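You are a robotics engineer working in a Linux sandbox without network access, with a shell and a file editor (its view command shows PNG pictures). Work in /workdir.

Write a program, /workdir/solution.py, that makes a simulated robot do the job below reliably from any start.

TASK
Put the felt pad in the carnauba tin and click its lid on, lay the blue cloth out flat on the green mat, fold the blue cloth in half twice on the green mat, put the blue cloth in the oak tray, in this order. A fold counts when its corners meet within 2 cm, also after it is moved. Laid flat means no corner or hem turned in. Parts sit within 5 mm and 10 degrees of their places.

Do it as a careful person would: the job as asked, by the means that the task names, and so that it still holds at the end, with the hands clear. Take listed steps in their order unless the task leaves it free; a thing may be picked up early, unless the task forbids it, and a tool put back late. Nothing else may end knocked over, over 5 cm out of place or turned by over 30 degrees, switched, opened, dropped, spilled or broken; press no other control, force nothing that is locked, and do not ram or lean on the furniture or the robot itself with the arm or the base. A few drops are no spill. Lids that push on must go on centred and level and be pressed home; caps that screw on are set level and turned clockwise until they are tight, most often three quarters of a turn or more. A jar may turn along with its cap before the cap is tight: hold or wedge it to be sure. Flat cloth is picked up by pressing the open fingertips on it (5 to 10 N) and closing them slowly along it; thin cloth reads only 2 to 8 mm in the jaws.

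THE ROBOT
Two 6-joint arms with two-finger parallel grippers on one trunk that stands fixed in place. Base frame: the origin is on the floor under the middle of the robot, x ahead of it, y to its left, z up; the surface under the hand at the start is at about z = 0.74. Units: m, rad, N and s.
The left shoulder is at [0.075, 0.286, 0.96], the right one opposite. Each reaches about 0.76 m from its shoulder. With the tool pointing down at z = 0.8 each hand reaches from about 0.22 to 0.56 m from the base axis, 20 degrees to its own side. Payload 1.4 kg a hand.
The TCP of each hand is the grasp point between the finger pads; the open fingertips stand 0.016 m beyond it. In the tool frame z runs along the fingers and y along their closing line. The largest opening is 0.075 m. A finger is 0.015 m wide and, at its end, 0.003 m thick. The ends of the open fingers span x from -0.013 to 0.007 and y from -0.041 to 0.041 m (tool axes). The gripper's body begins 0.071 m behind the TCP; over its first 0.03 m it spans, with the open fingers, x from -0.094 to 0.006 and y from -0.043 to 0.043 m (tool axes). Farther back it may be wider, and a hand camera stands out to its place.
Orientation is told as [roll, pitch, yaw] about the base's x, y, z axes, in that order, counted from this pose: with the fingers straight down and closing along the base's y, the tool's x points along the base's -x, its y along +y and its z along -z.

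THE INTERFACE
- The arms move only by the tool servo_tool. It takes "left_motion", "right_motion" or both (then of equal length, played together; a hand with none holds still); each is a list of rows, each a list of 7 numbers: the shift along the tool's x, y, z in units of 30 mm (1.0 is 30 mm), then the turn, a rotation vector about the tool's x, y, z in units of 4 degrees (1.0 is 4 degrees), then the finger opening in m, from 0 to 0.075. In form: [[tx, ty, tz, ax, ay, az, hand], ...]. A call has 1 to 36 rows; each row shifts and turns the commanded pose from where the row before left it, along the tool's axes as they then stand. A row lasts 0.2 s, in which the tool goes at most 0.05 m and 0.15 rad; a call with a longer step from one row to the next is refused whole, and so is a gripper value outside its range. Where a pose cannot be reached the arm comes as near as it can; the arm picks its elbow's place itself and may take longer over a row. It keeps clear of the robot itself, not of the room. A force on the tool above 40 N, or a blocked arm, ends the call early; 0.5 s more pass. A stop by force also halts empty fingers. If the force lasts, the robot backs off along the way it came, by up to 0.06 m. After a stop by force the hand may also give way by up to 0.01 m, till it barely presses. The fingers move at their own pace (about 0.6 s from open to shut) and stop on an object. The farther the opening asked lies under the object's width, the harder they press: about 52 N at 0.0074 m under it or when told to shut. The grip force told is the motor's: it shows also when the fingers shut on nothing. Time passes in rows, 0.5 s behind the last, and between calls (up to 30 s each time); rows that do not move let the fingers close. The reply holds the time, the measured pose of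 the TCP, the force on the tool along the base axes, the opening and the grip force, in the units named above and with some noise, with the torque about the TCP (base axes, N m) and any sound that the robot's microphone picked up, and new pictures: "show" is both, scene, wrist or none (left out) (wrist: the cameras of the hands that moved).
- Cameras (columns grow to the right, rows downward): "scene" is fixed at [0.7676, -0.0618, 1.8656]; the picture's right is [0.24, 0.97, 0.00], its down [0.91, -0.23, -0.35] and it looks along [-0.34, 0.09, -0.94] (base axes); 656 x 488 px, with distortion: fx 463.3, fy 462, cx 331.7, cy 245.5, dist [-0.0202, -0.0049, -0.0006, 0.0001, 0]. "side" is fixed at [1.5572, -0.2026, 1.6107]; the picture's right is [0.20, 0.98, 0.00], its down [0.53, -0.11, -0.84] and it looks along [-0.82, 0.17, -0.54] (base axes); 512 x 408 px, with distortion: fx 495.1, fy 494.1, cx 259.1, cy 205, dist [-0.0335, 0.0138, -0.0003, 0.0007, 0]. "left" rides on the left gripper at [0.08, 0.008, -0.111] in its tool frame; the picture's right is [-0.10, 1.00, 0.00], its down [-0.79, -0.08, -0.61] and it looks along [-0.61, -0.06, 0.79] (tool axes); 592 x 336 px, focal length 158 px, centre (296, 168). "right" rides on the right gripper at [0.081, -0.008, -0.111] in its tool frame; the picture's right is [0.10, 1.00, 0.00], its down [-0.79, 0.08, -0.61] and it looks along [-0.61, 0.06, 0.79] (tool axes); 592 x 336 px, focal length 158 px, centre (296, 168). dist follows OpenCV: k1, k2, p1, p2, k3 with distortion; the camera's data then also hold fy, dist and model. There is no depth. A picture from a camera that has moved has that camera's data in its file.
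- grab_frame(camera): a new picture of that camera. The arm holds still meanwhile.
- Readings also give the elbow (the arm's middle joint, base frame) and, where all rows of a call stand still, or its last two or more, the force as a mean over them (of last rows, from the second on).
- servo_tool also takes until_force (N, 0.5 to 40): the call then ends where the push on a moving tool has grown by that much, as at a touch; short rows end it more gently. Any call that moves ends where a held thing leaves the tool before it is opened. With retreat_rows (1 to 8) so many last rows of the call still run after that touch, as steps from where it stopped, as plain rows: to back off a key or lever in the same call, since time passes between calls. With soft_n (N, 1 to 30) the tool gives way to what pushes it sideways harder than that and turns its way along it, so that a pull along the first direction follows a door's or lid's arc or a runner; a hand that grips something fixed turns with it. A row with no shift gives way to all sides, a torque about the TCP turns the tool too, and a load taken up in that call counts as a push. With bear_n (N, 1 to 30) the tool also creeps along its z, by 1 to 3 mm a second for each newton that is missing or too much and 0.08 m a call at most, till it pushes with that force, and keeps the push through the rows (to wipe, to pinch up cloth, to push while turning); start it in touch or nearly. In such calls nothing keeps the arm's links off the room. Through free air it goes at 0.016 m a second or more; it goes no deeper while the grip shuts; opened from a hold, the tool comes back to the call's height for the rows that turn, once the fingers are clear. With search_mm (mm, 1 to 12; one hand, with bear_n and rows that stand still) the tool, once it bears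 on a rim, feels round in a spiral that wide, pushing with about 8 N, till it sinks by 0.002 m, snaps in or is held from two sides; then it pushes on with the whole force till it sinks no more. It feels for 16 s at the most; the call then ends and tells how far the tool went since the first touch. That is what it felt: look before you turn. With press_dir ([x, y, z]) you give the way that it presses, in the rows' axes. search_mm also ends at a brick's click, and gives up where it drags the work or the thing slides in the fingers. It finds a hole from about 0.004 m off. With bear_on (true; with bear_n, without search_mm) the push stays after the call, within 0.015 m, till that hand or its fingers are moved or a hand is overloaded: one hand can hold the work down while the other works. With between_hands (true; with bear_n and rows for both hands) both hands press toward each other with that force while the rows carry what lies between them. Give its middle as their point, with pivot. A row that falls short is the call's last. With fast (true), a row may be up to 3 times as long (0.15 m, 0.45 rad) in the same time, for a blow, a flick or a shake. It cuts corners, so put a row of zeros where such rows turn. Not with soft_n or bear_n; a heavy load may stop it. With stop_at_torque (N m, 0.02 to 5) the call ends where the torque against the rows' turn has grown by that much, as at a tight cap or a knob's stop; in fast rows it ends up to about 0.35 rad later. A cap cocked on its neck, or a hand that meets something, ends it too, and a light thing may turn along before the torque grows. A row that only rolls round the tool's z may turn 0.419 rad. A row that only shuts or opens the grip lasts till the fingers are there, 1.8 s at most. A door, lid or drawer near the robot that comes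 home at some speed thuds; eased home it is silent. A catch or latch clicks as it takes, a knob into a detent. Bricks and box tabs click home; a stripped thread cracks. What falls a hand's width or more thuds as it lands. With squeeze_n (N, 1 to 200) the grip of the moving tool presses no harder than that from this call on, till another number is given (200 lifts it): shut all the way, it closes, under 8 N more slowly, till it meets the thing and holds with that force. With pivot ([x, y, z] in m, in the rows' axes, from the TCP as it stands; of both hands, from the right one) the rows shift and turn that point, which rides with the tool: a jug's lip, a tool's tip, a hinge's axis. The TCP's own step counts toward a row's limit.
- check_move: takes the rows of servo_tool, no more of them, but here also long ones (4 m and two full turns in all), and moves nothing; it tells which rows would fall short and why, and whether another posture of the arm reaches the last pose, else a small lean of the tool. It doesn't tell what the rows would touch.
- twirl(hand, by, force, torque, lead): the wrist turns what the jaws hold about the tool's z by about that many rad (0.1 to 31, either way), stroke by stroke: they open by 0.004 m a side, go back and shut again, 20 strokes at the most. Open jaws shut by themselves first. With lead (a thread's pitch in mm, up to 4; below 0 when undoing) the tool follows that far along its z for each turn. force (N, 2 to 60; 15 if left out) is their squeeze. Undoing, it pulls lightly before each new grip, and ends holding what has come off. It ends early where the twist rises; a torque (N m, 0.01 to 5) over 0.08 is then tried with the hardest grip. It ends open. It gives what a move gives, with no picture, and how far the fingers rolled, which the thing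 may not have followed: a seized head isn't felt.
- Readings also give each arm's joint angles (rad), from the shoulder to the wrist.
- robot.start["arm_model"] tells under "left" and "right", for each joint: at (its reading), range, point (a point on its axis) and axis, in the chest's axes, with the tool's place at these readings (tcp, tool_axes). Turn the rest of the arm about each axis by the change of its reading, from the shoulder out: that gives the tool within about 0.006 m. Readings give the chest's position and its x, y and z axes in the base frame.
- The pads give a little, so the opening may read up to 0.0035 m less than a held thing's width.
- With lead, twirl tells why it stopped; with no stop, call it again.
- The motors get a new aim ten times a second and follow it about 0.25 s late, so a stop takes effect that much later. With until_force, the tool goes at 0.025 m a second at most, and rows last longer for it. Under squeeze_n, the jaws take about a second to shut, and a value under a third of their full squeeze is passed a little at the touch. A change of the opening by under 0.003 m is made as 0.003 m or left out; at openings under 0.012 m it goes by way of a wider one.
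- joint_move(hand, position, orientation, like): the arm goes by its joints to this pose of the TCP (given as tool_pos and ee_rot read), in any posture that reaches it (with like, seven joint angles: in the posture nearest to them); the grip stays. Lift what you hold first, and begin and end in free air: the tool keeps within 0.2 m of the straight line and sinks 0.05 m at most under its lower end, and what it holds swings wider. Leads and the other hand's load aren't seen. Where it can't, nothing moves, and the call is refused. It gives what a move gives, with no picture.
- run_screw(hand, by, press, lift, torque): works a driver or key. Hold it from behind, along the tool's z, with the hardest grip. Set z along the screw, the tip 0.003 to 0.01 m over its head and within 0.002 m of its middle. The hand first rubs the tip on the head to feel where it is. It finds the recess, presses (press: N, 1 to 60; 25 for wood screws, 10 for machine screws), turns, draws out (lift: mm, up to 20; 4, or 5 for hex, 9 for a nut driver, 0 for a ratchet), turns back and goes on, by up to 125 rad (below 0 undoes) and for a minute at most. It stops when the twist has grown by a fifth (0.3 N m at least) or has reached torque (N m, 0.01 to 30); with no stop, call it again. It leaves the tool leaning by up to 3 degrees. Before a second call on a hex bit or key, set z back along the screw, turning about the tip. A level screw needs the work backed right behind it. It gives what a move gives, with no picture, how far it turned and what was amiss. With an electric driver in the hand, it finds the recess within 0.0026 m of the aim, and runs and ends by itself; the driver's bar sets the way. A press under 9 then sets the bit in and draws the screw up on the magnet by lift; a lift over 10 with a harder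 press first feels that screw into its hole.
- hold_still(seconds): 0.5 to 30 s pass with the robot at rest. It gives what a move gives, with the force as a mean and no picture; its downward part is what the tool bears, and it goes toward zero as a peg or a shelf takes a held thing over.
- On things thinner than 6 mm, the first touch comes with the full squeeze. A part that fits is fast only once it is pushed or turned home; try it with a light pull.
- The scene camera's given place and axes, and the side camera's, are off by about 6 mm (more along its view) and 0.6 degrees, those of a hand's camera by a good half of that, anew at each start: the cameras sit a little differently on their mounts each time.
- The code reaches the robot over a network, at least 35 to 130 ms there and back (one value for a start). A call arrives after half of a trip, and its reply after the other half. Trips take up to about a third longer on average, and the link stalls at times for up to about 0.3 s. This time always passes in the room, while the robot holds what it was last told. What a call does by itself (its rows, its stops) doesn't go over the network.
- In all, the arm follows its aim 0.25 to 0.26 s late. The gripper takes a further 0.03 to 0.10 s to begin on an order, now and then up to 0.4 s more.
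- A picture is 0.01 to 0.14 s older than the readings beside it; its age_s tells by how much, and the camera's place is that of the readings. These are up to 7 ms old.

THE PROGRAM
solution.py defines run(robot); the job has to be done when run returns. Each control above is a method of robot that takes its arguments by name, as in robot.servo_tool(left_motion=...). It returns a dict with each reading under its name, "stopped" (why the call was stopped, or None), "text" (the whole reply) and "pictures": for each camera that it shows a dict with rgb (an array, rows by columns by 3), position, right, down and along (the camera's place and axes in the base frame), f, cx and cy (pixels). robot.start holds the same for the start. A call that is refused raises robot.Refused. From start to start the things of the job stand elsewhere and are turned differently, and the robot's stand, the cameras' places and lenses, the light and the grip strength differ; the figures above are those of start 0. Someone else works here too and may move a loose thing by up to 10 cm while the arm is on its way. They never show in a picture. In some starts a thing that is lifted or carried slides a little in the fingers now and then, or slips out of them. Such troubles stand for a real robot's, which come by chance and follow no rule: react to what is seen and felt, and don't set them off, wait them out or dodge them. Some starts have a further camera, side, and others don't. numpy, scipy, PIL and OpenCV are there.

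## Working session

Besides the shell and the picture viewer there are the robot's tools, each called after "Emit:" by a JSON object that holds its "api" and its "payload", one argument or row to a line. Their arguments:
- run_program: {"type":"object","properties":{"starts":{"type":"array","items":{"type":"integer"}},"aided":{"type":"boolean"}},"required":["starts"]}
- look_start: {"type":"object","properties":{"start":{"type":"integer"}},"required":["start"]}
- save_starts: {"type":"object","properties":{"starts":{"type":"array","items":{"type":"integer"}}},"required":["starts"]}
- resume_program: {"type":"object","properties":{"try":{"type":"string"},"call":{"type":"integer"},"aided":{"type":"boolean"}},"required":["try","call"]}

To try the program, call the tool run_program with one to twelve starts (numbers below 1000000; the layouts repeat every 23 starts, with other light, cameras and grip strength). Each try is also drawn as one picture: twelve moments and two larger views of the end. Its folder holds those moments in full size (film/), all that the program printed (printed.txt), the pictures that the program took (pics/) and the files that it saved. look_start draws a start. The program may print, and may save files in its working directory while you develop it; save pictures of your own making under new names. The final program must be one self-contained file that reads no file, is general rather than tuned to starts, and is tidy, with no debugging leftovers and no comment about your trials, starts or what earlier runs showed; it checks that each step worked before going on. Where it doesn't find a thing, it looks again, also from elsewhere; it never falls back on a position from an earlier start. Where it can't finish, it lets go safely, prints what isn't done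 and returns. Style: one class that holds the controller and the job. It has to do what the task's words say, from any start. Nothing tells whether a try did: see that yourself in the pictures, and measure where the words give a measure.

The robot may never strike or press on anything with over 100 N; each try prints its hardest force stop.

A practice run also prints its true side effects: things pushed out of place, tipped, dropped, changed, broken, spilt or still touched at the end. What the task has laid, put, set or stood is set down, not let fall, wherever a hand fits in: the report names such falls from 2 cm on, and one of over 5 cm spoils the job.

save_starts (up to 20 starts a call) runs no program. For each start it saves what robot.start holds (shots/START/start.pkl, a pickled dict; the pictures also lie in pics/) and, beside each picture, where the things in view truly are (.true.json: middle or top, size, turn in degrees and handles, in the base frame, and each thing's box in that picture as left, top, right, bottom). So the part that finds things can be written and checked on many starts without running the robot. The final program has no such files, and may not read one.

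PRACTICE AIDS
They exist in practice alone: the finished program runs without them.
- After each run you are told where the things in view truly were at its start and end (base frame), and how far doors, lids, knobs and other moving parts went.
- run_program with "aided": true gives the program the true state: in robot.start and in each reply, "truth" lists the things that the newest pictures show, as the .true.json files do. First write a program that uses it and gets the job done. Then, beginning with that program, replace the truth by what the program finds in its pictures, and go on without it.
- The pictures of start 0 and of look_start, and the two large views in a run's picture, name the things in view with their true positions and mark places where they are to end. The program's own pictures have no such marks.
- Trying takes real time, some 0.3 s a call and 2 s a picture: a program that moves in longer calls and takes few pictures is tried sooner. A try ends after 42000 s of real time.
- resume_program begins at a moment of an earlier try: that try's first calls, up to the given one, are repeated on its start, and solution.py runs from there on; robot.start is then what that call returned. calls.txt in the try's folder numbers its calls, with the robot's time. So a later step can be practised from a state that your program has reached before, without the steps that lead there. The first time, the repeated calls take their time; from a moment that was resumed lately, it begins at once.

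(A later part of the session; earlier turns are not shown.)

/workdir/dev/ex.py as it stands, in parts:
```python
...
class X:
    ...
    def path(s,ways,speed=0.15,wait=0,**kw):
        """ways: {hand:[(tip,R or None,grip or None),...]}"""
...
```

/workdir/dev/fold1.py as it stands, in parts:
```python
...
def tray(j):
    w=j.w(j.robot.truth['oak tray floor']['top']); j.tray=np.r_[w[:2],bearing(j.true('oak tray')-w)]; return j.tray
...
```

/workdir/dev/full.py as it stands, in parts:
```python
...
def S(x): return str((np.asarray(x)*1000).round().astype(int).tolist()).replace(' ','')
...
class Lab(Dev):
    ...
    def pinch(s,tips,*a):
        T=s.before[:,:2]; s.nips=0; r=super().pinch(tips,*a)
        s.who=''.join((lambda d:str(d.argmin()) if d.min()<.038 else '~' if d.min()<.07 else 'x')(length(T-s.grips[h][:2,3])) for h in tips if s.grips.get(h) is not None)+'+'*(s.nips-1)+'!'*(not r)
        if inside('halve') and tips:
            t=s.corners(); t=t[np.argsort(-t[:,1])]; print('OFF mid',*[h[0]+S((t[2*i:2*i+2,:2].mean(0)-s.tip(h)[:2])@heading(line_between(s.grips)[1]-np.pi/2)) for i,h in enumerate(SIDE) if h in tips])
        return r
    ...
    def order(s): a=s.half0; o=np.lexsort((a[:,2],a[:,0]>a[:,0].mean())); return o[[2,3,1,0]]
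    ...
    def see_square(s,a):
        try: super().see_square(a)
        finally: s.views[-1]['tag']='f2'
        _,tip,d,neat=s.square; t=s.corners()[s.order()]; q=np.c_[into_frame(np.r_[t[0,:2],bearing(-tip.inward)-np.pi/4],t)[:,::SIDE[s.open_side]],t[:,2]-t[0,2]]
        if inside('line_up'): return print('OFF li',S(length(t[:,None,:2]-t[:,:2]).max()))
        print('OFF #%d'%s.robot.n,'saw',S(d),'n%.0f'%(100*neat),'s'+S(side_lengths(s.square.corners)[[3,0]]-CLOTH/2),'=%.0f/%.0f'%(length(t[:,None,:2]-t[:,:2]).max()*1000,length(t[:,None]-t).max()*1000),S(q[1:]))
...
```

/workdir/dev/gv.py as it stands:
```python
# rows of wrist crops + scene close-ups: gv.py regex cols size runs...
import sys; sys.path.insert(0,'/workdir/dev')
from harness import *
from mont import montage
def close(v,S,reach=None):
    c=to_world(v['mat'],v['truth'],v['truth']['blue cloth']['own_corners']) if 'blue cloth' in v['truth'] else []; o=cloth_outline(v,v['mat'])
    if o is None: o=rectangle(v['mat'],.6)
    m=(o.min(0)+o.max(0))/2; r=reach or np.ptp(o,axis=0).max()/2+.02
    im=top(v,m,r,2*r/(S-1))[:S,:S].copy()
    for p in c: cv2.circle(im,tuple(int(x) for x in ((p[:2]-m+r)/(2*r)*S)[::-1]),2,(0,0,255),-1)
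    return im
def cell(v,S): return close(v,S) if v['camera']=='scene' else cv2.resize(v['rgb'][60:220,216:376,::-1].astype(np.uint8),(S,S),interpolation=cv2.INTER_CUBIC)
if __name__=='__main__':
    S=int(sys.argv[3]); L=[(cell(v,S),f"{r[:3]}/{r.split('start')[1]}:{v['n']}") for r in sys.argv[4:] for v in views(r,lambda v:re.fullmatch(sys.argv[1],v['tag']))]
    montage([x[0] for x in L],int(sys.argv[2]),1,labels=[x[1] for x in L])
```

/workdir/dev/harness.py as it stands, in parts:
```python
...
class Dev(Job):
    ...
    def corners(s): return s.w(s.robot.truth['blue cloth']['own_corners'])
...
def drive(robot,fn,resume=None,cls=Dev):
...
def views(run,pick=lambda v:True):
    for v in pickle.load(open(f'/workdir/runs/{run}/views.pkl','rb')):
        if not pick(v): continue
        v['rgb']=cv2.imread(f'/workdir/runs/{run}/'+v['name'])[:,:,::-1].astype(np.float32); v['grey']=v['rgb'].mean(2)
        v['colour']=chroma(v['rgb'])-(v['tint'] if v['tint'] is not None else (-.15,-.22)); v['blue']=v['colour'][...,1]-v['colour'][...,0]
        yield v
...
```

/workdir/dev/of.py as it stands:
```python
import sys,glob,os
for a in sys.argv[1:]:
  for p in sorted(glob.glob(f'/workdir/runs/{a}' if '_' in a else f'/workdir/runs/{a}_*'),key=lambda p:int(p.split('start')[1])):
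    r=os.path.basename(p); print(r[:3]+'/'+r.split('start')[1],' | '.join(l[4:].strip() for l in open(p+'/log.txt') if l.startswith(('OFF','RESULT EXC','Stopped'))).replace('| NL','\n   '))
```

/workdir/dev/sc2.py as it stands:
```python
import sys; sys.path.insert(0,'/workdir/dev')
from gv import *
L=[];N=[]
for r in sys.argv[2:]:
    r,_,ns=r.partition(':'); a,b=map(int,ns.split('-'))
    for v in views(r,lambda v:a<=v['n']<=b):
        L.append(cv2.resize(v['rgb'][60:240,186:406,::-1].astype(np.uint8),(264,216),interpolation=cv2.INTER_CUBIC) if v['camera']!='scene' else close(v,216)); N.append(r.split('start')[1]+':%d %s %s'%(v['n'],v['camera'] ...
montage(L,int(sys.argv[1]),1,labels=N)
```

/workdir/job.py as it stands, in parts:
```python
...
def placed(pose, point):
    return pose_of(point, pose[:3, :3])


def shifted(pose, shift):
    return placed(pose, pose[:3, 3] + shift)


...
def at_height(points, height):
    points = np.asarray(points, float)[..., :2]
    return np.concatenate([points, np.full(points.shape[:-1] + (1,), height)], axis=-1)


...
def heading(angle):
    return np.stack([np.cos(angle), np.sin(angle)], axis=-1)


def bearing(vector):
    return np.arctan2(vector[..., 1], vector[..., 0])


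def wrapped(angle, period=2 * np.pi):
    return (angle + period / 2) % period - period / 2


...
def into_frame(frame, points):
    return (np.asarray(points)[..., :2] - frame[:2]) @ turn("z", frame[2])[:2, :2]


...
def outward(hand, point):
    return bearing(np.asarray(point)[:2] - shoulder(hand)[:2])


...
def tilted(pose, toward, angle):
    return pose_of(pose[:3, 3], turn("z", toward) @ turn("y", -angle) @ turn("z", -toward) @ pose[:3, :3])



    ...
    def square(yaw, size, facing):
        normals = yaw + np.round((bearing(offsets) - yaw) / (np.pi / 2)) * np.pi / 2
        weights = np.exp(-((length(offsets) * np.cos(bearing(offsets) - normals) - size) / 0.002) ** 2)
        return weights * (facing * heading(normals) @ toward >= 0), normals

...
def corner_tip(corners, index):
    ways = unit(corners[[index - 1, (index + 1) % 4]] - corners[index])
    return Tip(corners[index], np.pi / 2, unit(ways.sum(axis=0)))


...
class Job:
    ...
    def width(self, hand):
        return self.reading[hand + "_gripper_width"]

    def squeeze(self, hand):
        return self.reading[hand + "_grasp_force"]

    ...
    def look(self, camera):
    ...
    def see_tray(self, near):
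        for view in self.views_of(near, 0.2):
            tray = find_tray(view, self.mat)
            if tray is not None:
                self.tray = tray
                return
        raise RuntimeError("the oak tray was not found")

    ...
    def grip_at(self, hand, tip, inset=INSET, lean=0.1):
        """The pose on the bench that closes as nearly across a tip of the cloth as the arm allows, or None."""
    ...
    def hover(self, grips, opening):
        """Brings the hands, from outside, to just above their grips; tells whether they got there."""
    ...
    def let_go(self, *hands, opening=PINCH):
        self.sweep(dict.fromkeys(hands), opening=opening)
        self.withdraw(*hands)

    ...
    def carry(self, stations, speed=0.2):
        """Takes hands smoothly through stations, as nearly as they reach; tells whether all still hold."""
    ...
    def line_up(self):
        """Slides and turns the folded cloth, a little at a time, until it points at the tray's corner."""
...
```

Emit:
{"api": "run_program", "payload": {
  "starts": [0,1,3,4,5,6,8,11,13,14,16,19],
  "aided": true
}}

```text
start 0: the program ran to its end; ended at 822 s after 469 calls; force stops 0; side effects: none; picture: runs/198_start0/film.png
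truly, at the start (base frame, m): felt pad middle [0.379, -0.412, 0.757], turned 95.0 degrees; carnauba tin lid middle [0.506, -0.334, 0.765], turned 5.0 degrees; blue cloth middle [0.497, 0.381, 0.759], its own corners [[0.464, 0.439, 0.741], [0.408, 0.352, 0.753], [0.602, 0.358, 0.741], [0.563, 0.501, 0.741]], 25% lying open; green mat top [0.47, 0.02, 0.74], turned -90.0 degrees; oak tray top [0.355, -0.394, 0.748], turned 95.0 degrees; oak tray middle [0.397, -0.39, 0.756], turned 95.0 degrees; carnauba wax tin middle [0.515, -0.429, 0.769], turned 95.0 degrees
truly, at the end (base frame, m): felt pad middle [0.516, -0.431, 0.777], turned 100.0 degrees; carnauba tin lid middle [0.517, -0.429, 0.787], turned -6.0 degrees; blue cloth middle [0.406, 0.03, 0.743], its own corners [[0.55, 0.205, 0.746], [0.314, 0.141, 0.742], [0.315, -0.122, 0.756], [0.556, -0.109, 0.75]], 87% lying open; green mat top [0.47, 0.02, 0.74], turned -90.0 degrees; oak tray top [0.355, -0.394, 0.748], turned 95.0 degrees; oak tray middle [0.397, -0.39, 0.756], turned 95.0 degrees; carnauba wax tin middle [0.517, -0.429, 0.769], turned 95.0 degrees
EXC Exception('cap') real 1619 cpu 12

start 1: the program ran to its end; ended at 905 s after 515 calls; force stops 0; side effects: none; picture: runs/198_start1/film.png
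truly, at the start (base frame, m): felt pad middle [0.47, -0.484, 0.757], turned -41.0 degrees; carnauba tin lid middle [0.431, -0.628, 0.765], turned -131.0 degrees; blue cloth middle [0.507, 0.168, 0.761], its own corners [[0.46, 0.208, 0.741], [0.419, 0.128, 0.759], [0.609, 0.141, 0.741], [0.541, 0.289, 0.741]], 24% lying open; green mat top [0.52, -0.13, 0.74], turned -90.0 degrees; oak tray top [0.499, -0.48, 0.748], turned -41.0 degrees; carnauba wax tin middle [0.359, -0.566, 0.769], turned -41.0 degrees; oak tray middle [0.472, -0.512, 0.756], turned -41.0 degrees
truly, at the end (base frame, m): felt pad middle [0.361, -0.568, 0.777], turned -47.0 degrees; carnauba tin lid middle [0.36, -0.567, 0.787], turned -74.0 degrees; blue cloth middle [0.549, -0.038, 0.745], its own corners [[0.623, 0.031, 0.745], [0.621, 0.034, 0.745], [0.635, 0.034, 0.745], [0.631, 0.024, 0.761]], 26% lying open; green mat top [0.52, -0.13, 0.74], turned -90.0 degrees; oak tray top [0.499, -0.48, 0.748], turned -41.0 degrees; carnauba wax tin middle [0.36, -0.567, 0.769], turned -33.0 degrees; oak tray middle [0.472, -0.512, 0.756], turned -41.0 degrees
EXC Exception('cap') real 1865 cpu 13

start 3: the program ran to its end; ended at 802 s after 434 calls; force stops 0; side effects: none; picture: runs/198_start3/film.png
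truly, at the start (base frame, m): felt pad middle [0.401, -0.523, 0.757], turned -14.0 degrees; carnauba tin lid middle [0.433, -0.668, 0.765], turned -104.0 degrees; blue cloth middle [0.461, 0.138, 0.758], its own corners [[0.41, 0.177, 0.741], [0.369, 0.083, 0.746], [0.565, 0.102, 0.741], [0.507, 0.263, 0.741]], 27% lying open; green mat top [0.42, -0.18, 0.74], turned -90.0 degrees; oak tray top [0.426, -0.506, 0.748], turned -14.0 degrees; carnauba wax tin middle [0.34, -0.646, 0.769], turned -14.0 degrees; oak tray middle [0.416, -0.547, 0.756], turned -14.0 degrees
truly, at the end (base frame, m): felt pad middle [0.428, -0.647, 0.777], turned -29.0 degrees; carnauba tin lid middle [0.426, -0.646, 0.787], turned -82.0 degrees; blue cloth middle [0.449, -0.144, 0.742], its own corners [[0.617, -0.296, 0.745], [0.32, -0.284, 0.741], [0.287, 0.008, 0.755], [0.589, 0.019, 0.756]], 96% lying open; green mat top [0.42, -0.18, 0.74], turned -90.0 degrees; oak tray top [0.512, -0.507, 0.748], turned -14.0 degrees; carnauba wax tin middle [0.426, -0.646, 0.769], turned -11.0 degrees; oak tray middle [0.501, -0.547, 0.756], turned -14.0 degrees
EXC Exception('cap') real 1673 cpu 12

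start 4: the program ran to its end; ended at 822 s after 464 calls; force stops 0; side effects: none; picture: runs/198_start4/film.png
truly, at the start (base frame, m): felt pad middle [0.512, -0.299, 0.757], turned 146.0 degrees; carnauba tin lid middle [0.533, -0.151, 0.765], turned 56.0 degrees; blue cloth middle [0.575, 0.292, 0.76], its own corners [[0.563, 0.361, 0.741], [0.483, 0.311, 0.752], [0.651, 0.264, 0.742], [0.685, 0.324, 0.741]], 22% lying open; green mat top [0.52, -0.03, 0.74], turned -90.0 degrees; oak tray top [0.484, -0.306, 0.748], turned 146.0 degrees; oak tray middle [0.507, -0.271, 0.756], turned 146.0 degrees
truly, at the end (base frame, m): felt pad middle [0.607, -0.332, 0.777], turned 149.0 degrees; carnauba tin lid middle [0.608, -0.331, 0.787], turned 50.0 degrees; blue cloth middle [0.544, -0.004, 0.745], its own corners [[0.694, -0.162, 0.756], [0.416, -0.131, 0.748], [0.444, 0.14, 0.745], [0.682, 0.148, 0.741]], 79% lying open; green mat top [0.52, -0.03, 0.74], turned -90.0 degrees; oak tray top [0.48, -0.436, 0.748], turned 148.0 degrees; oak tray middle [0.503, -0.401, 0.756], turned 148.0 degrees
EXC Exception('cap') real 1753 cpu 12

start 5: the program ran to its end; ended at 815 s after 460 calls; force stops 0; side effects: none; picture: runs/198_start5/film.png
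truly, at the start (base frame, m): felt pad middle [0.456, -0.479, 0.757], turned -21.0 degrees; carnauba tin lid middle [0.469, -0.628, 0.765], turned -111.0 degrees; blue cloth middle [0.556, 0.204, 0.76], its own corners [[0.527, 0.264, 0.741], [0.475, 0.183, 0.753], [0.625, 0.195, 0.741], [0.6, 0.32, 0.741]], 22% lying open; green mat top [0.52, -0.13, 0.74], turned -90.0 degrees; oak tray top [0.483, -0.466, 0.748], turned -21.0 degrees; carnauba wax tin middle [0.38, -0.594, 0.769], turned -21.0 degrees; oak tray middle [0.468, -0.505, 0.756], turned -21.0 degrees
truly, at the end (base frame, m): felt pad middle [0.422, -0.594, 0.777], turned -39.0 degrees; carnauba tin lid middle [0.421, -0.594, 0.787], turned -72.0 degrees; blue cloth middle [0.48, -0.093, 0.742], its own corners [[0.32, 0.072, 0.745], [0.637, 0.051, 0.758], [0.64, -0.258, 0.741], [0.328, -0.242, 0.762]], 97% lying open; green mat top [0.52, -0.13, 0.74], turned -90.0 degrees; oak tray top [0.522, -0.465, 0.748], turned -21.0 degrees; carnauba wax tin middle [0.421, -0.594, 0.769], turned -21.0 degrees; oak tray middle [0.507, -0.504, 0.756], turned -21.0 degrees
EXC Exception('cap') real 1582 cpu 13

start 6: the program ran to its end; ended at 602 s after 350 calls; force stops 0; side effects: none; picture: runs/198_start6/film.png
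truly, at the start (base frame, m): felt pad middle [0.442, -0.314, 0.757], turned 86.0 degrees; carnauba tin lid middle [0.579, -0.257, 0.765], turned -4.0 degrees; blue cloth middle [0.55, 0.362, 0.76], its own corners [[0.511, 0.409, 0.741], [0.453, 0.322, 0.748], [0.643, 0.351, 0.741], [0.58, 0.49, 0.741]], 23% lying open; green mat top [0.47, 0.02, 0.74], turned -90.0 degrees; oak tray top [0.421, -0.293, 0.748], turned 86.0 degrees; oak tray middle [0.463, -0.295, 0.756], turned 86.0 degrees; carnauba wax tin middle [0.574, -0.352, 0.769], turned 86.0 degrees
truly, at the end (base frame, m): felt pad middle [0.568, -0.352, 0.777], turned 84.0 degrees; carnauba tin lid middle [0.57, -0.354, 0.787], turned -15.0 degrees; blue cloth middle [0.422, -0.297, 0.754], its own corners [[0.515, -0.23, 0.749], [0.512, -0.23, 0.751], [0.51, -0.235, 0.753], [0.492, -0.231, 0.756]], 25% lying open; green mat top [0.47, 0.02, 0.74], turned -90.0 degrees; oak tray top [0.417, -0.294, 0.748], turned 86.0 degrees
 real 1195 cpu 12

start 8: the program ran to its end; ended at 564 s after 316 calls; force stops 0; side effects: none; picture: runs/198_start8/film.png
truly, at the start (base frame, m): felt pad middle [0.447, -0.412, 0.757], turned -5.0 degrees; carnauba tin lid middle [0.499, -0.552, 0.765], turned -95.0 degrees; blue cloth middle [0.511, 0.252, 0.758], its own corners [[0.465, 0.295, 0.741], [0.431, 0.206, 0.763], [0.603, 0.267, 0.741], [0.583, 0.37, 0.741]], 25% lying open; green mat top [0.47, -0.03, 0.74], turned -90.0 degrees; oak tray top [0.469, -0.392, 0.748], turned -5.0 degrees; carnauba wax tin middle [0.405, -0.543, 0.769], turned -5.0 degrees; oak tray middle [0.465, -0.434, 0.756], turned -5.0 degrees
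truly, at the end (base frame, m): felt pad middle [0.417, -0.544, 0.777], turned -23.0 degrees; carnauba tin lid middle [0.414, -0.545, 0.787], turned -72.0 degrees; blue cloth middle [0.486, -0.393, 0.753], its own corners [[0.412, -0.303, 0.749], [0.435, -0.302, 0.755], [0.418, -0.306, 0.752], [0.414, -0.322, 0.765]], 25% lying open; green mat top [0.47, -0.03, 0.74], turned -90.0 degrees; oak tray top [0.475, -0.393, 0.748], turned -5.0 degrees; carnauba wax tin middle [0.414, -0.545, 0.769], turned -2.0 degrees; oak tray middle [0.472, -0.434, 0.756], turned -5.0 degrees
 real 1152 cpu 11

start 11: the program ran to its end; ended at 863 s after 484 calls; force stops 0; side effects: none; picture: runs/198_start11/film.png
truly, at the start (base frame, m): felt pad middle [0.442, -0.253, 0.757], turned 67.0 degrees; carnauba tin lid middle [0.59, -0.246, 0.765], turned -23.0 degrees; blue cloth middle [0.518, 0.39, 0.757], its own corners [[0.458, 0.41, 0.741], [0.441, 0.318, 0.75], [0.608, 0.396, 0.741], [0.552, 0.52, 0.745]], 24% lying open; green mat top [0.47, 0.02, 0.74], turned -90.0 degrees; oak tray top [0.429, -0.226, 0.748], turned 67.0 degrees; oak tray middle [0.468, -0.242, 0.756], turned 67.0 degrees; carnauba wax tin middle [0.553, -0.333, 0.769], turned 67.0 degrees
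truly, at the end (base frame, m): felt pad middle [0.557, -0.336, 0.777], turned 26.0 degrees; carnauba tin lid middle [0.558, -0.338, 0.787], turned -34.0 degrees; blue cloth middle [0.443, -0.228, 0.754], its own corners [[0.401, -0.123, 0.749], [0.412, -0.124, 0.754], [0.409, -0.121, 0.762], [0.411, -0.152, 0.769]], 25% lying open; green mat top [0.47, 0.02, 0.74], turned -90.0 degrees; oak tray top [0.435, -0.229, 0.748], turned 66.0 degrees
 real 1778 cpu 14

start 13: the program ran to its end; ended at 487 s after 287 calls; force stops 0; side effects: none; picture: runs/198_start13/film.png
truly, at the start (base frame, m): felt pad middle [0.328, -0.411, 0.757], turned -20.0 degrees; carnauba tin lid middle [0.343, -0.559, 0.765], turned -110.0 degrees; blue cloth middle [0.406, 0.218, 0.76], its own corners [[0.371, 0.271, 0.741], [0.316, 0.19, 0.751], [0.481, 0.223, 0.741], [0.467, 0.327, 0.741]], 22% lying open; green mat top [0.42, -0.13, 0.74], turned -90.0 degrees; oak tray top [0.354, -0.397, 0.748], turned -20.0 degrees; oak tray middle [0.34, -0.436, 0.756], turned -20.0 degrees; carnauba wax tin middle [0.254, -0.526, 0.769], turned -20.0 degrees
truly, at the end (base frame, m): felt pad middle [0.263, -0.528, 0.777], turned -41.0 degrees; carnauba tin lid middle [0.264, -0.529, 0.787], turned -88.0 degrees; blue cloth middle [0.368, -0.397, 0.753], its own corners [[0.322, -0.293, 0.75], [0.321, -0.295, 0.752], [0.324, -0.294, 0.753], [0.317, -0.315, 0.766]], 27% lying open; green mat top [0.42, -0.13, 0.74], turned -90.0 degrees; oak tray top [0.362, -0.398, 0.748], turned -20.0 degrees; carnauba wax tin middle [0.264, -0.529, 0.769], turned -19.0 degrees; oak tray middle [0.348, -0.438, 0.756], turned -20.0 degrees
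 real 991 cpu 10

start 14: the program ran to its end; ended at 876 s after 522 calls; force stops 0; side effects: none; picture: runs/198_start14/film.png
truly, at the start (base frame, m): felt pad middle [0.479, -0.42, 0.757], turned 168.0 degrees; carnauba tin lid middle [0.444, -0.275, 0.765], turned 78.0 degrees; blue cloth middle [0.562, 0.357, 0.758], its own corners [[0.541, 0.427, 0.741], [0.474, 0.355, 0.743], [0.642, 0.36, 0.741], [0.65, 0.439, 0.741]], 23% lying open; green mat top [0.52, 0.02, 0.74], turned -90.0 degrees; oak tray top [0.455, -0.437, 0.748], turned 168.0 degrees; oak tray middle [0.464, -0.396, 0.756], turned 168.0 degrees; carnauba wax tin middle [0.537, -0.296, 0.769], turned 168.0 degrees
truly, at the end (base frame, m): felt pad middle [0.645, -0.289, 0.777], turned -173.0 degrees; carnauba tin lid middle [0.646, -0.288, 0.787], turned 48.0 degrees; blue cloth middle [0.54, -0.027, 0.746], its own corners [[0.62, 0.046, 0.744], [0.626, 0.033, 0.746], [0.609, 0.039, 0.752], [0.61, 0.03, 0.745]], 24% lying open; green mat top [0.52, 0.02, 0.74], turned -90.0 degrees; oak tray top [0.568, -0.432, 0.748], turned 169.0 degrees
EXC Exception('cap') real 1911 cpu 15

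start 16: the program ran to its end; ended at 805 s after 423 calls; force stops 0; side effects: none; picture: runs/198_start16/film.png
truly, at the start (base frame, m): felt pad middle [0.563, -0.334, 0.757], turned -63.0 degrees; carnauba tin lid middle [0.472, -0.453, 0.765], turned -153.0 degrees; blue cloth middle [0.628, 0.244, 0.757], its own corners [[0.571, 0.268, 0.741], [0.553, 0.182, 0.758], [0.742, 0.267, 0.741], [0.665, 0.367, 0.741]], 27% lying open; green mat top [0.57, -0.13, 0.74], turned -90.0 degrees; oak tray top [0.591, -0.342, 0.748], turned -63.0 degrees; carnauba wax tin middle [0.43, -0.368, 0.769], turned -63.0 degrees; oak tray middle [0.554, -0.361, 0.756], turned -63.0 degrees
truly, at the end (base frame, m): felt pad middle [0.41, -0.49, 0.777], turned -70.0 degrees; carnauba tin lid middle [0.41, -0.49, 0.787], turned -156.0 degrees; blue cloth middle [0.516, 0.257, 0.754], its own corners [[0.437, 0.216, 0.741], [0.519, 0.291, 0.741], [0.533, 0.279, 0.743], [0.612, 0.298, 0.756]], 23% lying open; green mat top [0.57, -0.13, 0.74], turned -90.0 degrees; oak tray top [0.57, -0.457, 0.748], turned -61.0 degrees; carnauba wax tin middle [0.41, -0.49, 0.769], turned -64.0 degrees; oak tray middle [0.533, -0.478, 0.756], turned -61.0 degrees
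EXC Exception('cap') real 1787 cpu 13

start 19: the program ran to its end; ended at 807 s after 465 calls; force stops 0; side effects: none; picture: runs/198_start19/film.png
truly, at the start (base frame, m): felt pad middle [0.569, -0.421, 0.757], turned -125.0 degrees; carnauba tin lid middle [0.422, -0.398, 0.765], turned 145.0 degrees; blue cloth middle [0.524, 0.27, 0.759], its own corners [[0.464, 0.305, 0.741], [0.443, 0.212, 0.759], [0.613, 0.292, 0.741], [0.567, 0.392, 0.741]], 26% lying open; green mat top [0.52, -0.13, 0.74], turned -90.0 degrees; oak tray top [0.575, -0.45, 0.748], turned -125.0 degrees; carnauba wax tin middle [0.476, -0.32, 0.769], turned -125.0 degrees; oak tray middle [0.541, -0.426, 0.756], turned -125.0 degrees
truly, at the end (base frame, m): felt pad middle [0.474, -0.372, 0.777], turned -112.0 degrees; carnauba tin lid middle [0.474, -0.373, 0.787], turned 158.0 degrees; blue cloth middle [0.458, 0.162, 0.75], its own corners [[0.491, 0.369, 0.75], [0.497, 0.05, 0.763], [0.441, -0.018, 0.744], [0.513, 0.104, 0.756]], 31% lying open; green mat top [0.52, -0.13, 0.74], turned -90.0 degrees; oak tray top [0.572, -0.504, 0.748], turned -125.0 degrees; carnauba wax tin middle [0.474, -0.373, 0.769], turned -127.0 degrees; oak tray middle [0.537, -0.48, 0.756], turned -125.0 degrees
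EXC Exception('cap') real 1662 cpu 13
```

```bash
cd /workdir; python dev/of.py 198 | sed 's/ | / /g'
```

```text
198/0 t92 [0,0,18] 3+H34% 30?ao47% x~ao55% 21ai13 NP7(23u./..) FP6 
    #185 t300 z[12,1,8,1] 0.97 sk4 mid l1 r2 f1 #207 [[-12,7,0],[-2,-5,11]] m10 sw #214  m9 s [[4,-1,11],[9,12,0]] l2.9/7 [28,24] [26,12] the finger would not go under the hem xH39% ~xao48% 02ai53% 0xai72(120o./.22u) 12ao14(20u./..) NP7(19u./..) FP6(18u./.19u) NP7(19u./.18u) FP7(19u./.17u) 10C7(19u./.17u) 12ao15(20u./.16o) NP7(20u./..) FP8(20u./.20u) 11C8(20u./.20u) 12Ui23(47o57o/18o.) LT EXC Exception('cap')
198/1 t116 [0,0,18] 3H28% 3xai56% 21ao9 FP4 NP4 
    #168 t279 z[1,4,6,9] 0.98 sk4 mid l1 r0 f1 #191 [[-1,0,9],[0,-1,3]] m4 sw #198  m4 s [[0,0,3],[1,0,9]] l2.9/13 [28,18] [25,24] r2.9/7 e [[1,-1]] t0.2 #253 saw 18 n87 s[9,1] =17/20 [[-4,3,1],[-1,6,3],[-12,12,10]] STOW li 16 #274 saw 21 n77 s[-3,7] =28/30 [[-4,1,4],[-4,-11,3],[-27,-7,10]] the corners of the cloth do not meet xH34% ~1ai49% 21ao10(.16o/..) 14C10(.16o/..) FP8 NP8 21ao11(.17o/..) 16C7 NP6 FP6 
    #429 t769 z[1,5,7,15] 0.97 sk1 mid l4 r-2 f1 #452 [[1,2,10],[1,0,1]] m5 sw #459  m4 s [[-1,1,1],[0,0,12]] l2.6/12 [33,18] [27,17] r2.9/12 e [[0,3]] t0.2 #514 saw 11 n69 s[2,-3] =14/21 [[-2,3,0],[12,4,0],[8,-7,16]] the corners of the cloth do not meet LT EXC Exception('cap')
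198/3 t90 [0,0,18] 3+H38% 3~ao62(../95u18u) 21+ai32(22o./..) 30ao10 14C10 NP4 
    #195 t337 z[5,1,7,6] 0.98 sk2 mid l-1 r1 f1 #218 [[-2,-9,12],[1,-1,2]] m3 sw #225  m3 s [[1,2,2],[8,-3,13]] l2.9/13 [20,18] [20,15] r2.6/12 e [[3,-2]] t0.2 #278 saw 25 n95 s[5,4] =10/20 [[-1,1,1],[1,-5,16],[-5,3,19]] the corners of the cloth do not meet xH19% xH27% x~ai41% 30+ao21(33u53u/.31o) 20C19(32u57u/.27o) 16C18(34u55u/.26o) 21ai24(22u./..) FP16(25u18o/..) 17C15(26u./..) NP14(29u./..) FP10(31u./..) LT EXC Exception('cap')
198/4 t108 [0,0,18] xH41% 2~ao45% 23+ai61% 30ao9 FP6 NP4 FP4 NP5 
    #217 t373 z[7,10,5,3] 0.98 sk8 mid l1 r3 f1 #243 [[15,-10,5],[3,-10,5]] m8 sw #250  m8 s [[12,6,6],[10,15,7]] l2.9/8 [22,17] [18,15] the finger would not go under the hem xH35% xx+ai43% 21ao45% xxai40% 30ao48% xH39% xx+ai41% 31ao30(35o68o/.19u) LT EXC Exception('cap')
198/5 t93 [0,0,18] xH35% 2xao49% 10ai12 NP6 FP5 NP4 FP4 
    #178 t298 z[1,1,1,7] 0.97 sk-9 mid l-13 r-9 f1 #213 [] m62 the first fold is crooked 10+ai15(.33u/..) NP11(.21u/..) FP5 NP3 
    #269 t455 z[5,14,1,8] 0.98 sk-1 mid l-3 r-4 f1 #294 [[-12,6,12],[-12,8,12]] m5 sw #301  m6 s [[-8,-10,12],[-6,-14,6]] l1.7/53 [-35,21] [28,16] r3.1/15 [-51,-39] e [[-2,3]] t0.2 #351 saw 45 n80 s[3,-8] =140/140 [[-4,-9,5],[-32,-137,2],[20,-32,7]] the corners of the cloth do not meet xH25% 0H48% 03ai35(33o39o/..) 12ao18(39o22o/.20o) 22C20(18o./.25o) FP11(18o./.17o) FP11(17o./..) NP5 LT EXC Exception('cap')
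198/6 t94 [0,0,18] 3H35% 3xai62(78o19o/.52u) 21+ao24(.52o/..) 17C21(.50o/..) NP15(.28o/..) NP9 FP10 30+ai14 NP7 FP6 
    #231 t395 z[5,1,11,4] 0.98 sk0 mid l1 r1 f1 #254 [[-2,2,10],[2,1,2]] m8 sw #261  m7 s [[-3,3,3],[-2,-3,10]] l2.7/7 [34,15] [23,23] r2.7/7 e [[-4,1]] t0.1 #314 saw 11 n90 s[-3,3] =14/16 [[-2,3,1],[-2,4,2],[-13,5,7]] STOW li 15 #339 saw 18 n73 s[-4,9] =23/24 [[-2,0,2],[-5,-5,4],[-23,-4,7]] DONE t586
198/8 t93 [0,0,18] 3H27% 3~ai51% 21ao21(.24o/36o.) 18C16(../32o.) 17C13(../27o.) FP9 NP5 
    #184 t327 z[1,6,4,18] 0.98 sk3 mid l2 r-11 f1 #217 [[-2,-1,10],[-19,4,5]] m5 sw #224  m4 s [[-3,-19,5],[2,-2,9]] l2.8/9 [27,15] [23,20] r2.8/8 e [[-3,5]] t0.1 #276 saw 17 n94 s[7,-2] =31/33 [[0,-21,6],[-2,2,4],[-13,7,18]] STOW li 31 li 31 #304 saw 10 n85 s[2,8] =29/31 [[3,-23,6],[-2,-6,3],[-19,-4,16]] DONE t546
198/11 t117 [0,0,18] 3H32% ~xai57% 30ao31(../.27o) 21+ai15(../.20u) 15C12 NP7 FP3 
    #223 t384 z[7,1,6,1] 0.99 sk5 mid l-1 r0 f1 #244 [[1,-10,2],[0,-3,4]] m15 the first fold is crooked 3H42% 3xai62% 32?ao36(.64o/..) Q37(62o./..) 21ao15(.20o/..) NP5 FP5 
    #358 t644 z[1,2,1,16] 0.98 sk-1 mid l6 r-2 f1 #383 [[24,-3,1],[11,1,6]] m9 sw #390  m9 s [[0,13,6],[-7,10,17]] l3.2/14 [39,24] [3,27] r2.7/7 e [[0,2]] t0.1 #445 saw 7 n89 s[1,-4] =32/33 [[1,14,2],[11,30,4],[-16,20,21]] STOW li 31 li 31 #472 saw 10 n83 s[2,0] =32/37 [[3,-10,4],[5,-6,13],[-23,-22,20]] DONE t843
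198/13 t84 [0,0,18] 3+H34% 3~ai50% 21ao13 FP6 NP3 
    #168 t273 z[1,2,7,12] 0.99 sk-1 mid l1 r-1 f1 #190 [[1,5,8],[1,3,2]] m4 sw #197  m5 s [[-4,1,2],[-4,1,7]] l2.8/12 [29,23] [21,20] r7.0/30 e [[-1,0]] t0.1 #249 saw 11 n91 s[4,-1] =15/24 [[-3,1,3],[1,4,6],[-14,6,19]] STOW li 16 li 16 #276 saw 20 n88 s[-4,6] =23/28 [[-2,-1,2],[1,-3,3],[-22,-3,17]] DONE t470
198/14 t93 [0,0,18] xH28% ~1ao36% ~xai45% 30ao41 2H45% 2~ao42% 23ai47% 2H39% 21+ai46(.29o/26o33o) 30?ao55% 2x!?ai55% 2H34% 21ai60% 10+ao33(../26u.) 23ai9(../.16o) NP8 FP6 
    #438 t741 z[1,11,1,1] 0.97 sk-1 mid l-5 r4 f1 #460 [[-9,-9,8],[14,-14,3]] m6 sw #467  m8 s [[15,14,3],[9,-10,8]] l3.0/8 [25,11] [17,26] r3.0/7 e [[-1,-3]] t0.1 #521 saw 21 n82 s[-5,2] =19/19 [[8,17,-1],[16,5,1],[-2,9,7]] the corners of the cloth do not meet LT EXC Exception('cap')
198/16 t91 [0,0,18] ~H27% ~0ao36% 10+ai63% 2x+ao63% 1~ai45(36o31u/49o.) Q45(26u./49o51o) 21ai20(../.34u) 19C16(../.36u) 16C16(../.35u) 12C16(../.36u) 21Uo27(.30o/55o43o) 30ai10(.21o/..) FP12(.24o/..) 17C5 NP4 
    #321 t638 z[1,1,4,17] 0.97 sk1 mid l6 r-2 f1 #344 [[0,2,15],[-1,-2,2]] m5 sw #351  m4 s [[2,-2,1],[-1,0,15]] l2.9/14 [31,10] [16,25] r2.6/8 e [[3,1]] t0.4 #404 saw 39 n82 s[0,1] =31/31 [[6,-3,0],[25,-18,4],[1,-15,22]] the corners of the cloth do not meet xH23% LT EXC Exception('cap')
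198/19 t93 [0,0,18] 3+H34% 3~+ao60(../64u.) 2H43% 30ai56(27o101u/.77o) 23+ao45(.43u/22o52o) 10ai14(.29u/..) NP13(.37o/..) 17C14(.38o/..) 23+Ui24(50o33u/.35o) 21C24(50o33u/..) NP25(45o24o/..) 10+ao15 FP9 NP3 FP4 
    #349 t608 z[5,19,6,1] 0.98 sk4 mid l3 r2 f1 #372 [[0,-13,21],[2,-4,2]] m7 sw #379  m8 s [[6,1,3],[12,-2,21]] l3.6/15 [32,12] [13,15] r2.9/8 e [[2,2]] t0.1 #434 saw 29 n70 s[7,-4] =24/31 [[5,-1,6],[3,0,7],[-16,12,24]] the corners of the cloth do not meet xH20% 1H31% LT EXC Exception('cap')
```

```bash
cd /workdir; cat > dev/st.py <<'E'
from full import *
class St(Lab):
    def log(s,tag):
        s.look('scene','st'); s.look('right','st'); s.views[-1]['label']=tag; t=s.corners()[s.order()]
        q=np.c_[into_frame(np.r_[t[0,:2],bearing(-s.square.tip.inward)-np.pi/4],t),t[:,2]-t[0,2]]
        print('OFF',tag,S(q[1:]),'w%.1f/%.0f'%(1000*s.width('right'),s.squeeze('right')))
    def stow(s,drift=1,inset=.016,opening=PINCH,STOWING=STOWING,speed=.08):
        back = heading(s.tray[2] + s.entry); s.log('0')
        tip = corner_tip(s.square.corners, 2)
        out = outward("right", (tip.place + s.tray[:2]) / 2)
        tip = tip._replace(yaw=out + wrapped(bearing(tip.inward) - out, np.pi))
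        s.pinch({"right": tip}, inset, opening, 0.0, drift*tip.inward); s.log('pinch')
        grip = s.grips["right"]
        to_go = (s.tip('right')[:2] - s.tray[:2]) @ back
        way = [(to_go - 0.015, 0.05)] + [step for step in STOWING if step[0] < to_go]
        for far, height in way:
            s.carry([{"right": placed(grip, at_height(s.tray[:2] + far * back, TABLE + height))}], speed); s.log(S(far))
        s.let_go("right", opening=0.03)
        s.see_square(bearing(back))
E
cat > solution.py <<'E'
import sys; sys.path.insert(0,'/workdir/dev')
from st import *
def ex(j): j.see_tray(j.tray[:2]); j.line_up(); print('OFF MOMENT',j.robot.n); j.stow()
def run(robot): drive(robot,ex,resume=('197_start14',318),cls=St)
E
```

```text
(no output)
```

Emit:
{"api": "resume_program", "payload": {
  "try": "197_start14",
  "call": 318,
  "aided": true
}}

```text
start 14: the program ran to its end; ended at 585 s after 45 calls; force stops 0; side effects: none; picture: runs/199_start14/film.png
truly, at the start (base frame, m): felt pad middle [0.479, -0.42, 0.757], turned 168.0 degrees; carnauba tin lid middle [0.444, -0.275, 0.765], turned 78.0 degrees; blue cloth middle [0.562, 0.357, 0.758], its own corners [[0.541, 0.427, 0.741], [0.474, 0.355, 0.743], [0.642, 0.36, 0.741], [0.65, 0.439, 0.741]], 23% lying open; green mat top [0.52, 0.02, 0.74], turned -90.0 degrees; oak tray top [0.455, -0.437, 0.748], turned 168.0 degrees; oak tray middle [0.464, -0.396, 0.756], turned 168.0 degrees; carnauba wax tin middle [0.537, -0.296, 0.769], turned 168.0 degrees
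truly, at the end (base frame, m): carnauba tin lid middle [0.643, -0.287, 0.787], turned 49.0 degrees; blue cloth middle [0.568, -0.436, 0.754], its own corners [[0.514, -0.335, 0.754], [0.505, -0.352, 0.751], [0.508, -0.342, 0.749], [0.502, -0.356, 0.75]], 25% lying open; green mat top [0.52, 0.02, 0.74], turned -90.0 degrees; oak tray top [0.566, -0.432, 0.748], turned 170.0 degrees
 real 157 cpu 2
```

```bash
cd /workdir; python dev/of.py 199 | sed 's/ | /\n/g'; python dev/sc2.py 6 199_start14:326-400
```

```text
199/14 li 26
li 25
MOMENT 331
0 [[-9,4,1],[12,3,8],[-9,18,0]] w75.1/0
pinch [[-9,3,1],[11,2,5],[-15,12,0]] w3.3/13
219 [[-9,4,1],[11,1,4],[-13,12,2]] w3.3/12
130 [[-8,2,1],[12,3,3],[-15,8,1]] w3.3/13
40 [[-9,1,1],[10,-2,5],[-16,5,0]] w3.3/13
-40 [[-10,-1,1],[8,-6,5],[-21,-2,9]] w3.3/13
-97 [[-10,1,2],[8,-5,4],[-15,4,1]] w3.3/13
#363 saw 20 n86 s[-3,9] =24/25 [[-10,0,2],[8,-4,5],[-15,2,1]]
```

View /workdir/view/m.png

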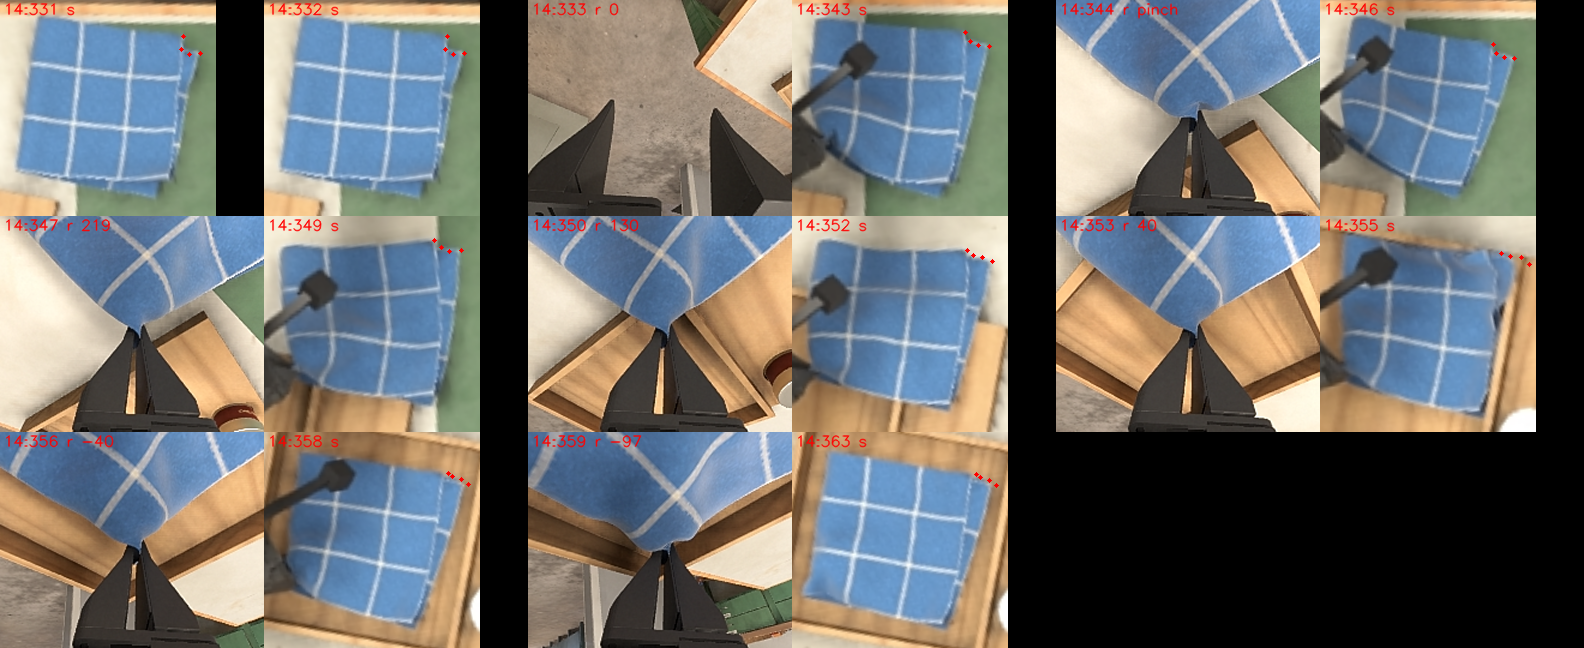

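```bash
cd /workdir; for r in 198_start1 198_start6 198_start8 198_start11 198_start13 196_start2 196_start9 196_start17 189_start15 189_start12; do echo $r $(sed -n '/OFF STOW/,/OFF #/p' runs/$r/log.txt | grep -oE "w[0-9]{1,2}\.[0-9] g[0-9]+" | grep -v " g0" | tr '\n' ' '); done
python - <<'E'
s=open('/workdir/dev/st.py').read()
s=s[:s.index('    def stow(')]+'''    def stow(s,drift=0,inset=.014,opening=PINCH,tilt=.2,force=6.5,STOWING=STOWING,speed=.08):
        back = heading(s.tray[2] + s.entry)
        tip = corner_tip(s.square.corners, 2)
        out = outward("right", (tip.place + s.tray[:2]) / 2)
        tip = tip._replace(yaw=out + wrapped(bearing(tip.inward) - out, np.pi))
        grip=shifted(tilted(s.grip_at('right',tip,inset,0.0),bearing(tip.inward),tilt),opening/2*np.sin(tilt)*UP)
        s.hover({'right':grip},opening); s.nip({'right':grip},force,drift*tip.inward); s.log('pinch')
        to_go = (s.tip('right')[:2] - s.tray[:2]) @ back
        way = [(to_go - 0.015, 0.05)] + [step for step in STOWING if step[0] < to_go]
        s.carry([{"right": placed(grip, at_height(s.tray[:2] + far * back, TABLE + height))} for far, height in way], speed); s.log('in')
        s.let_go("right", opening=0.03)
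        s.see_square(bearing(back))
'''
open('/workdir/dev/st.py','w').write(s)
E
cat > solution.py <<'E'
import sys; sys.path.insert(0,'/workdir/dev')
from st import *
def run(robot): drive(robot,lambda j:j.stow(drift=1,tilt=.3),resume=('199_start14',331),cls=St)
E
```

```text
198_start1 w5.1 g3 w3.5 g13 w3.5 g14 w3.5 g14 w3.2 g13
198_start6 w7.0 g1 w7.0 g1 w7.1 g2 w4.8 g5 w4.1 g18 w4.1 g18 w4.1 g18 w4.1 g18
198_start8 w6.7 g7 w3.9 g2 w3.4 g15 w3.4 g15 w3.4 g16
198_start11 w74.9 g1 w4.4 g1 w3.2 g15 w3.2 g14 w3.0 g14 w3.0 g14
198_start13 w2.8 g9 w2.8 g9 w2.8 g8 w2.5 g8
196_start2 w7.7 g1 w5.4 g8 w5.4 g7 w5.4 g7 w5.4 g7
196_start9 w7.6 g1 w4.8 g1 w3.4 g14 w3.4 g14 w3.4 g14 w3.4 g14
196_start17 w8.3 g3 w5.4 g3 w5.0 g3 w5.4 g3 w4.3 g16 w4.3 g16 w4.3 g16 w4.0 g16
189_start15 w8.0 g1 w4.8 g1 w3.5 g13 w3.5 g13 w3.5 g13 w3.5 g14
189_start12 w7.5 g4 w4.3 g1 w4.3 g2 w4.3 g2 w3.3 g10 w3.3 g10 w3.3 g10 w3.3 g9
```

Emit:
{"api": "resume_program", "payload": {
  "try": "199_start14",
  "call": 331,
  "aided": true
}}

```text
start 14: the program ran to its end; ended at 578 s after 18 calls; force stops 0; side effects: none; picture: runs/200_start14/film.png
truly, at the start (base frame, m): felt pad middle [0.479, -0.42, 0.757], turned 168.0 degrees; carnauba tin lid middle [0.444, -0.275, 0.765], turned 78.0 degrees; blue cloth middle [0.562, 0.357, 0.758], its own corners [[0.541, 0.427, 0.741], [0.474, 0.355, 0.743], [0.642, 0.36, 0.741], [0.65, 0.439, 0.741]], 23% lying open; green mat top [0.52, 0.02, 0.74], turned -90.0 degrees; oak tray top [0.455, -0.437, 0.748], turned 168.0 degrees; oak tray middle [0.464, -0.396, 0.756], turned 168.0 degrees; carnauba wax tin middle [0.537, -0.296, 0.769], turned 168.0 degrees
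truly, at the end (base frame, m): carnauba tin lid middle [0.643, -0.287, 0.787], turned 49.0 degrees; blue cloth middle [0.567, -0.43, 0.753], its own corners [[0.508, -0.329, 0.754], [0.504, -0.348, 0.75], [0.505, -0.341, 0.749], [0.496, -0.348, 0.749]], 26% lying open; green mat top [0.52, 0.02, 0.74], turned -90.0 degrees; oak tray top [0.566, -0.432, 0.748], turned 170.0 degrees
 real 62 cpu 1
```

```bash
cd /workdir; python dev/of.py 200 | sed 's/ | /\n/g'; python dev/sc2.py 6 200_start14:326-400
```

```text
200/14 pinch [[-9,3,1],[12,2,6],[-9,16,0]] w4.1/17
in [[-7,0,1],[12,-1,4],[-8,8,0]] w4.1/17
#349 saw 24 n89 s[4,10] =22/23 [[-7,0,1],[12,-1,5],[-9,8,0]]
```

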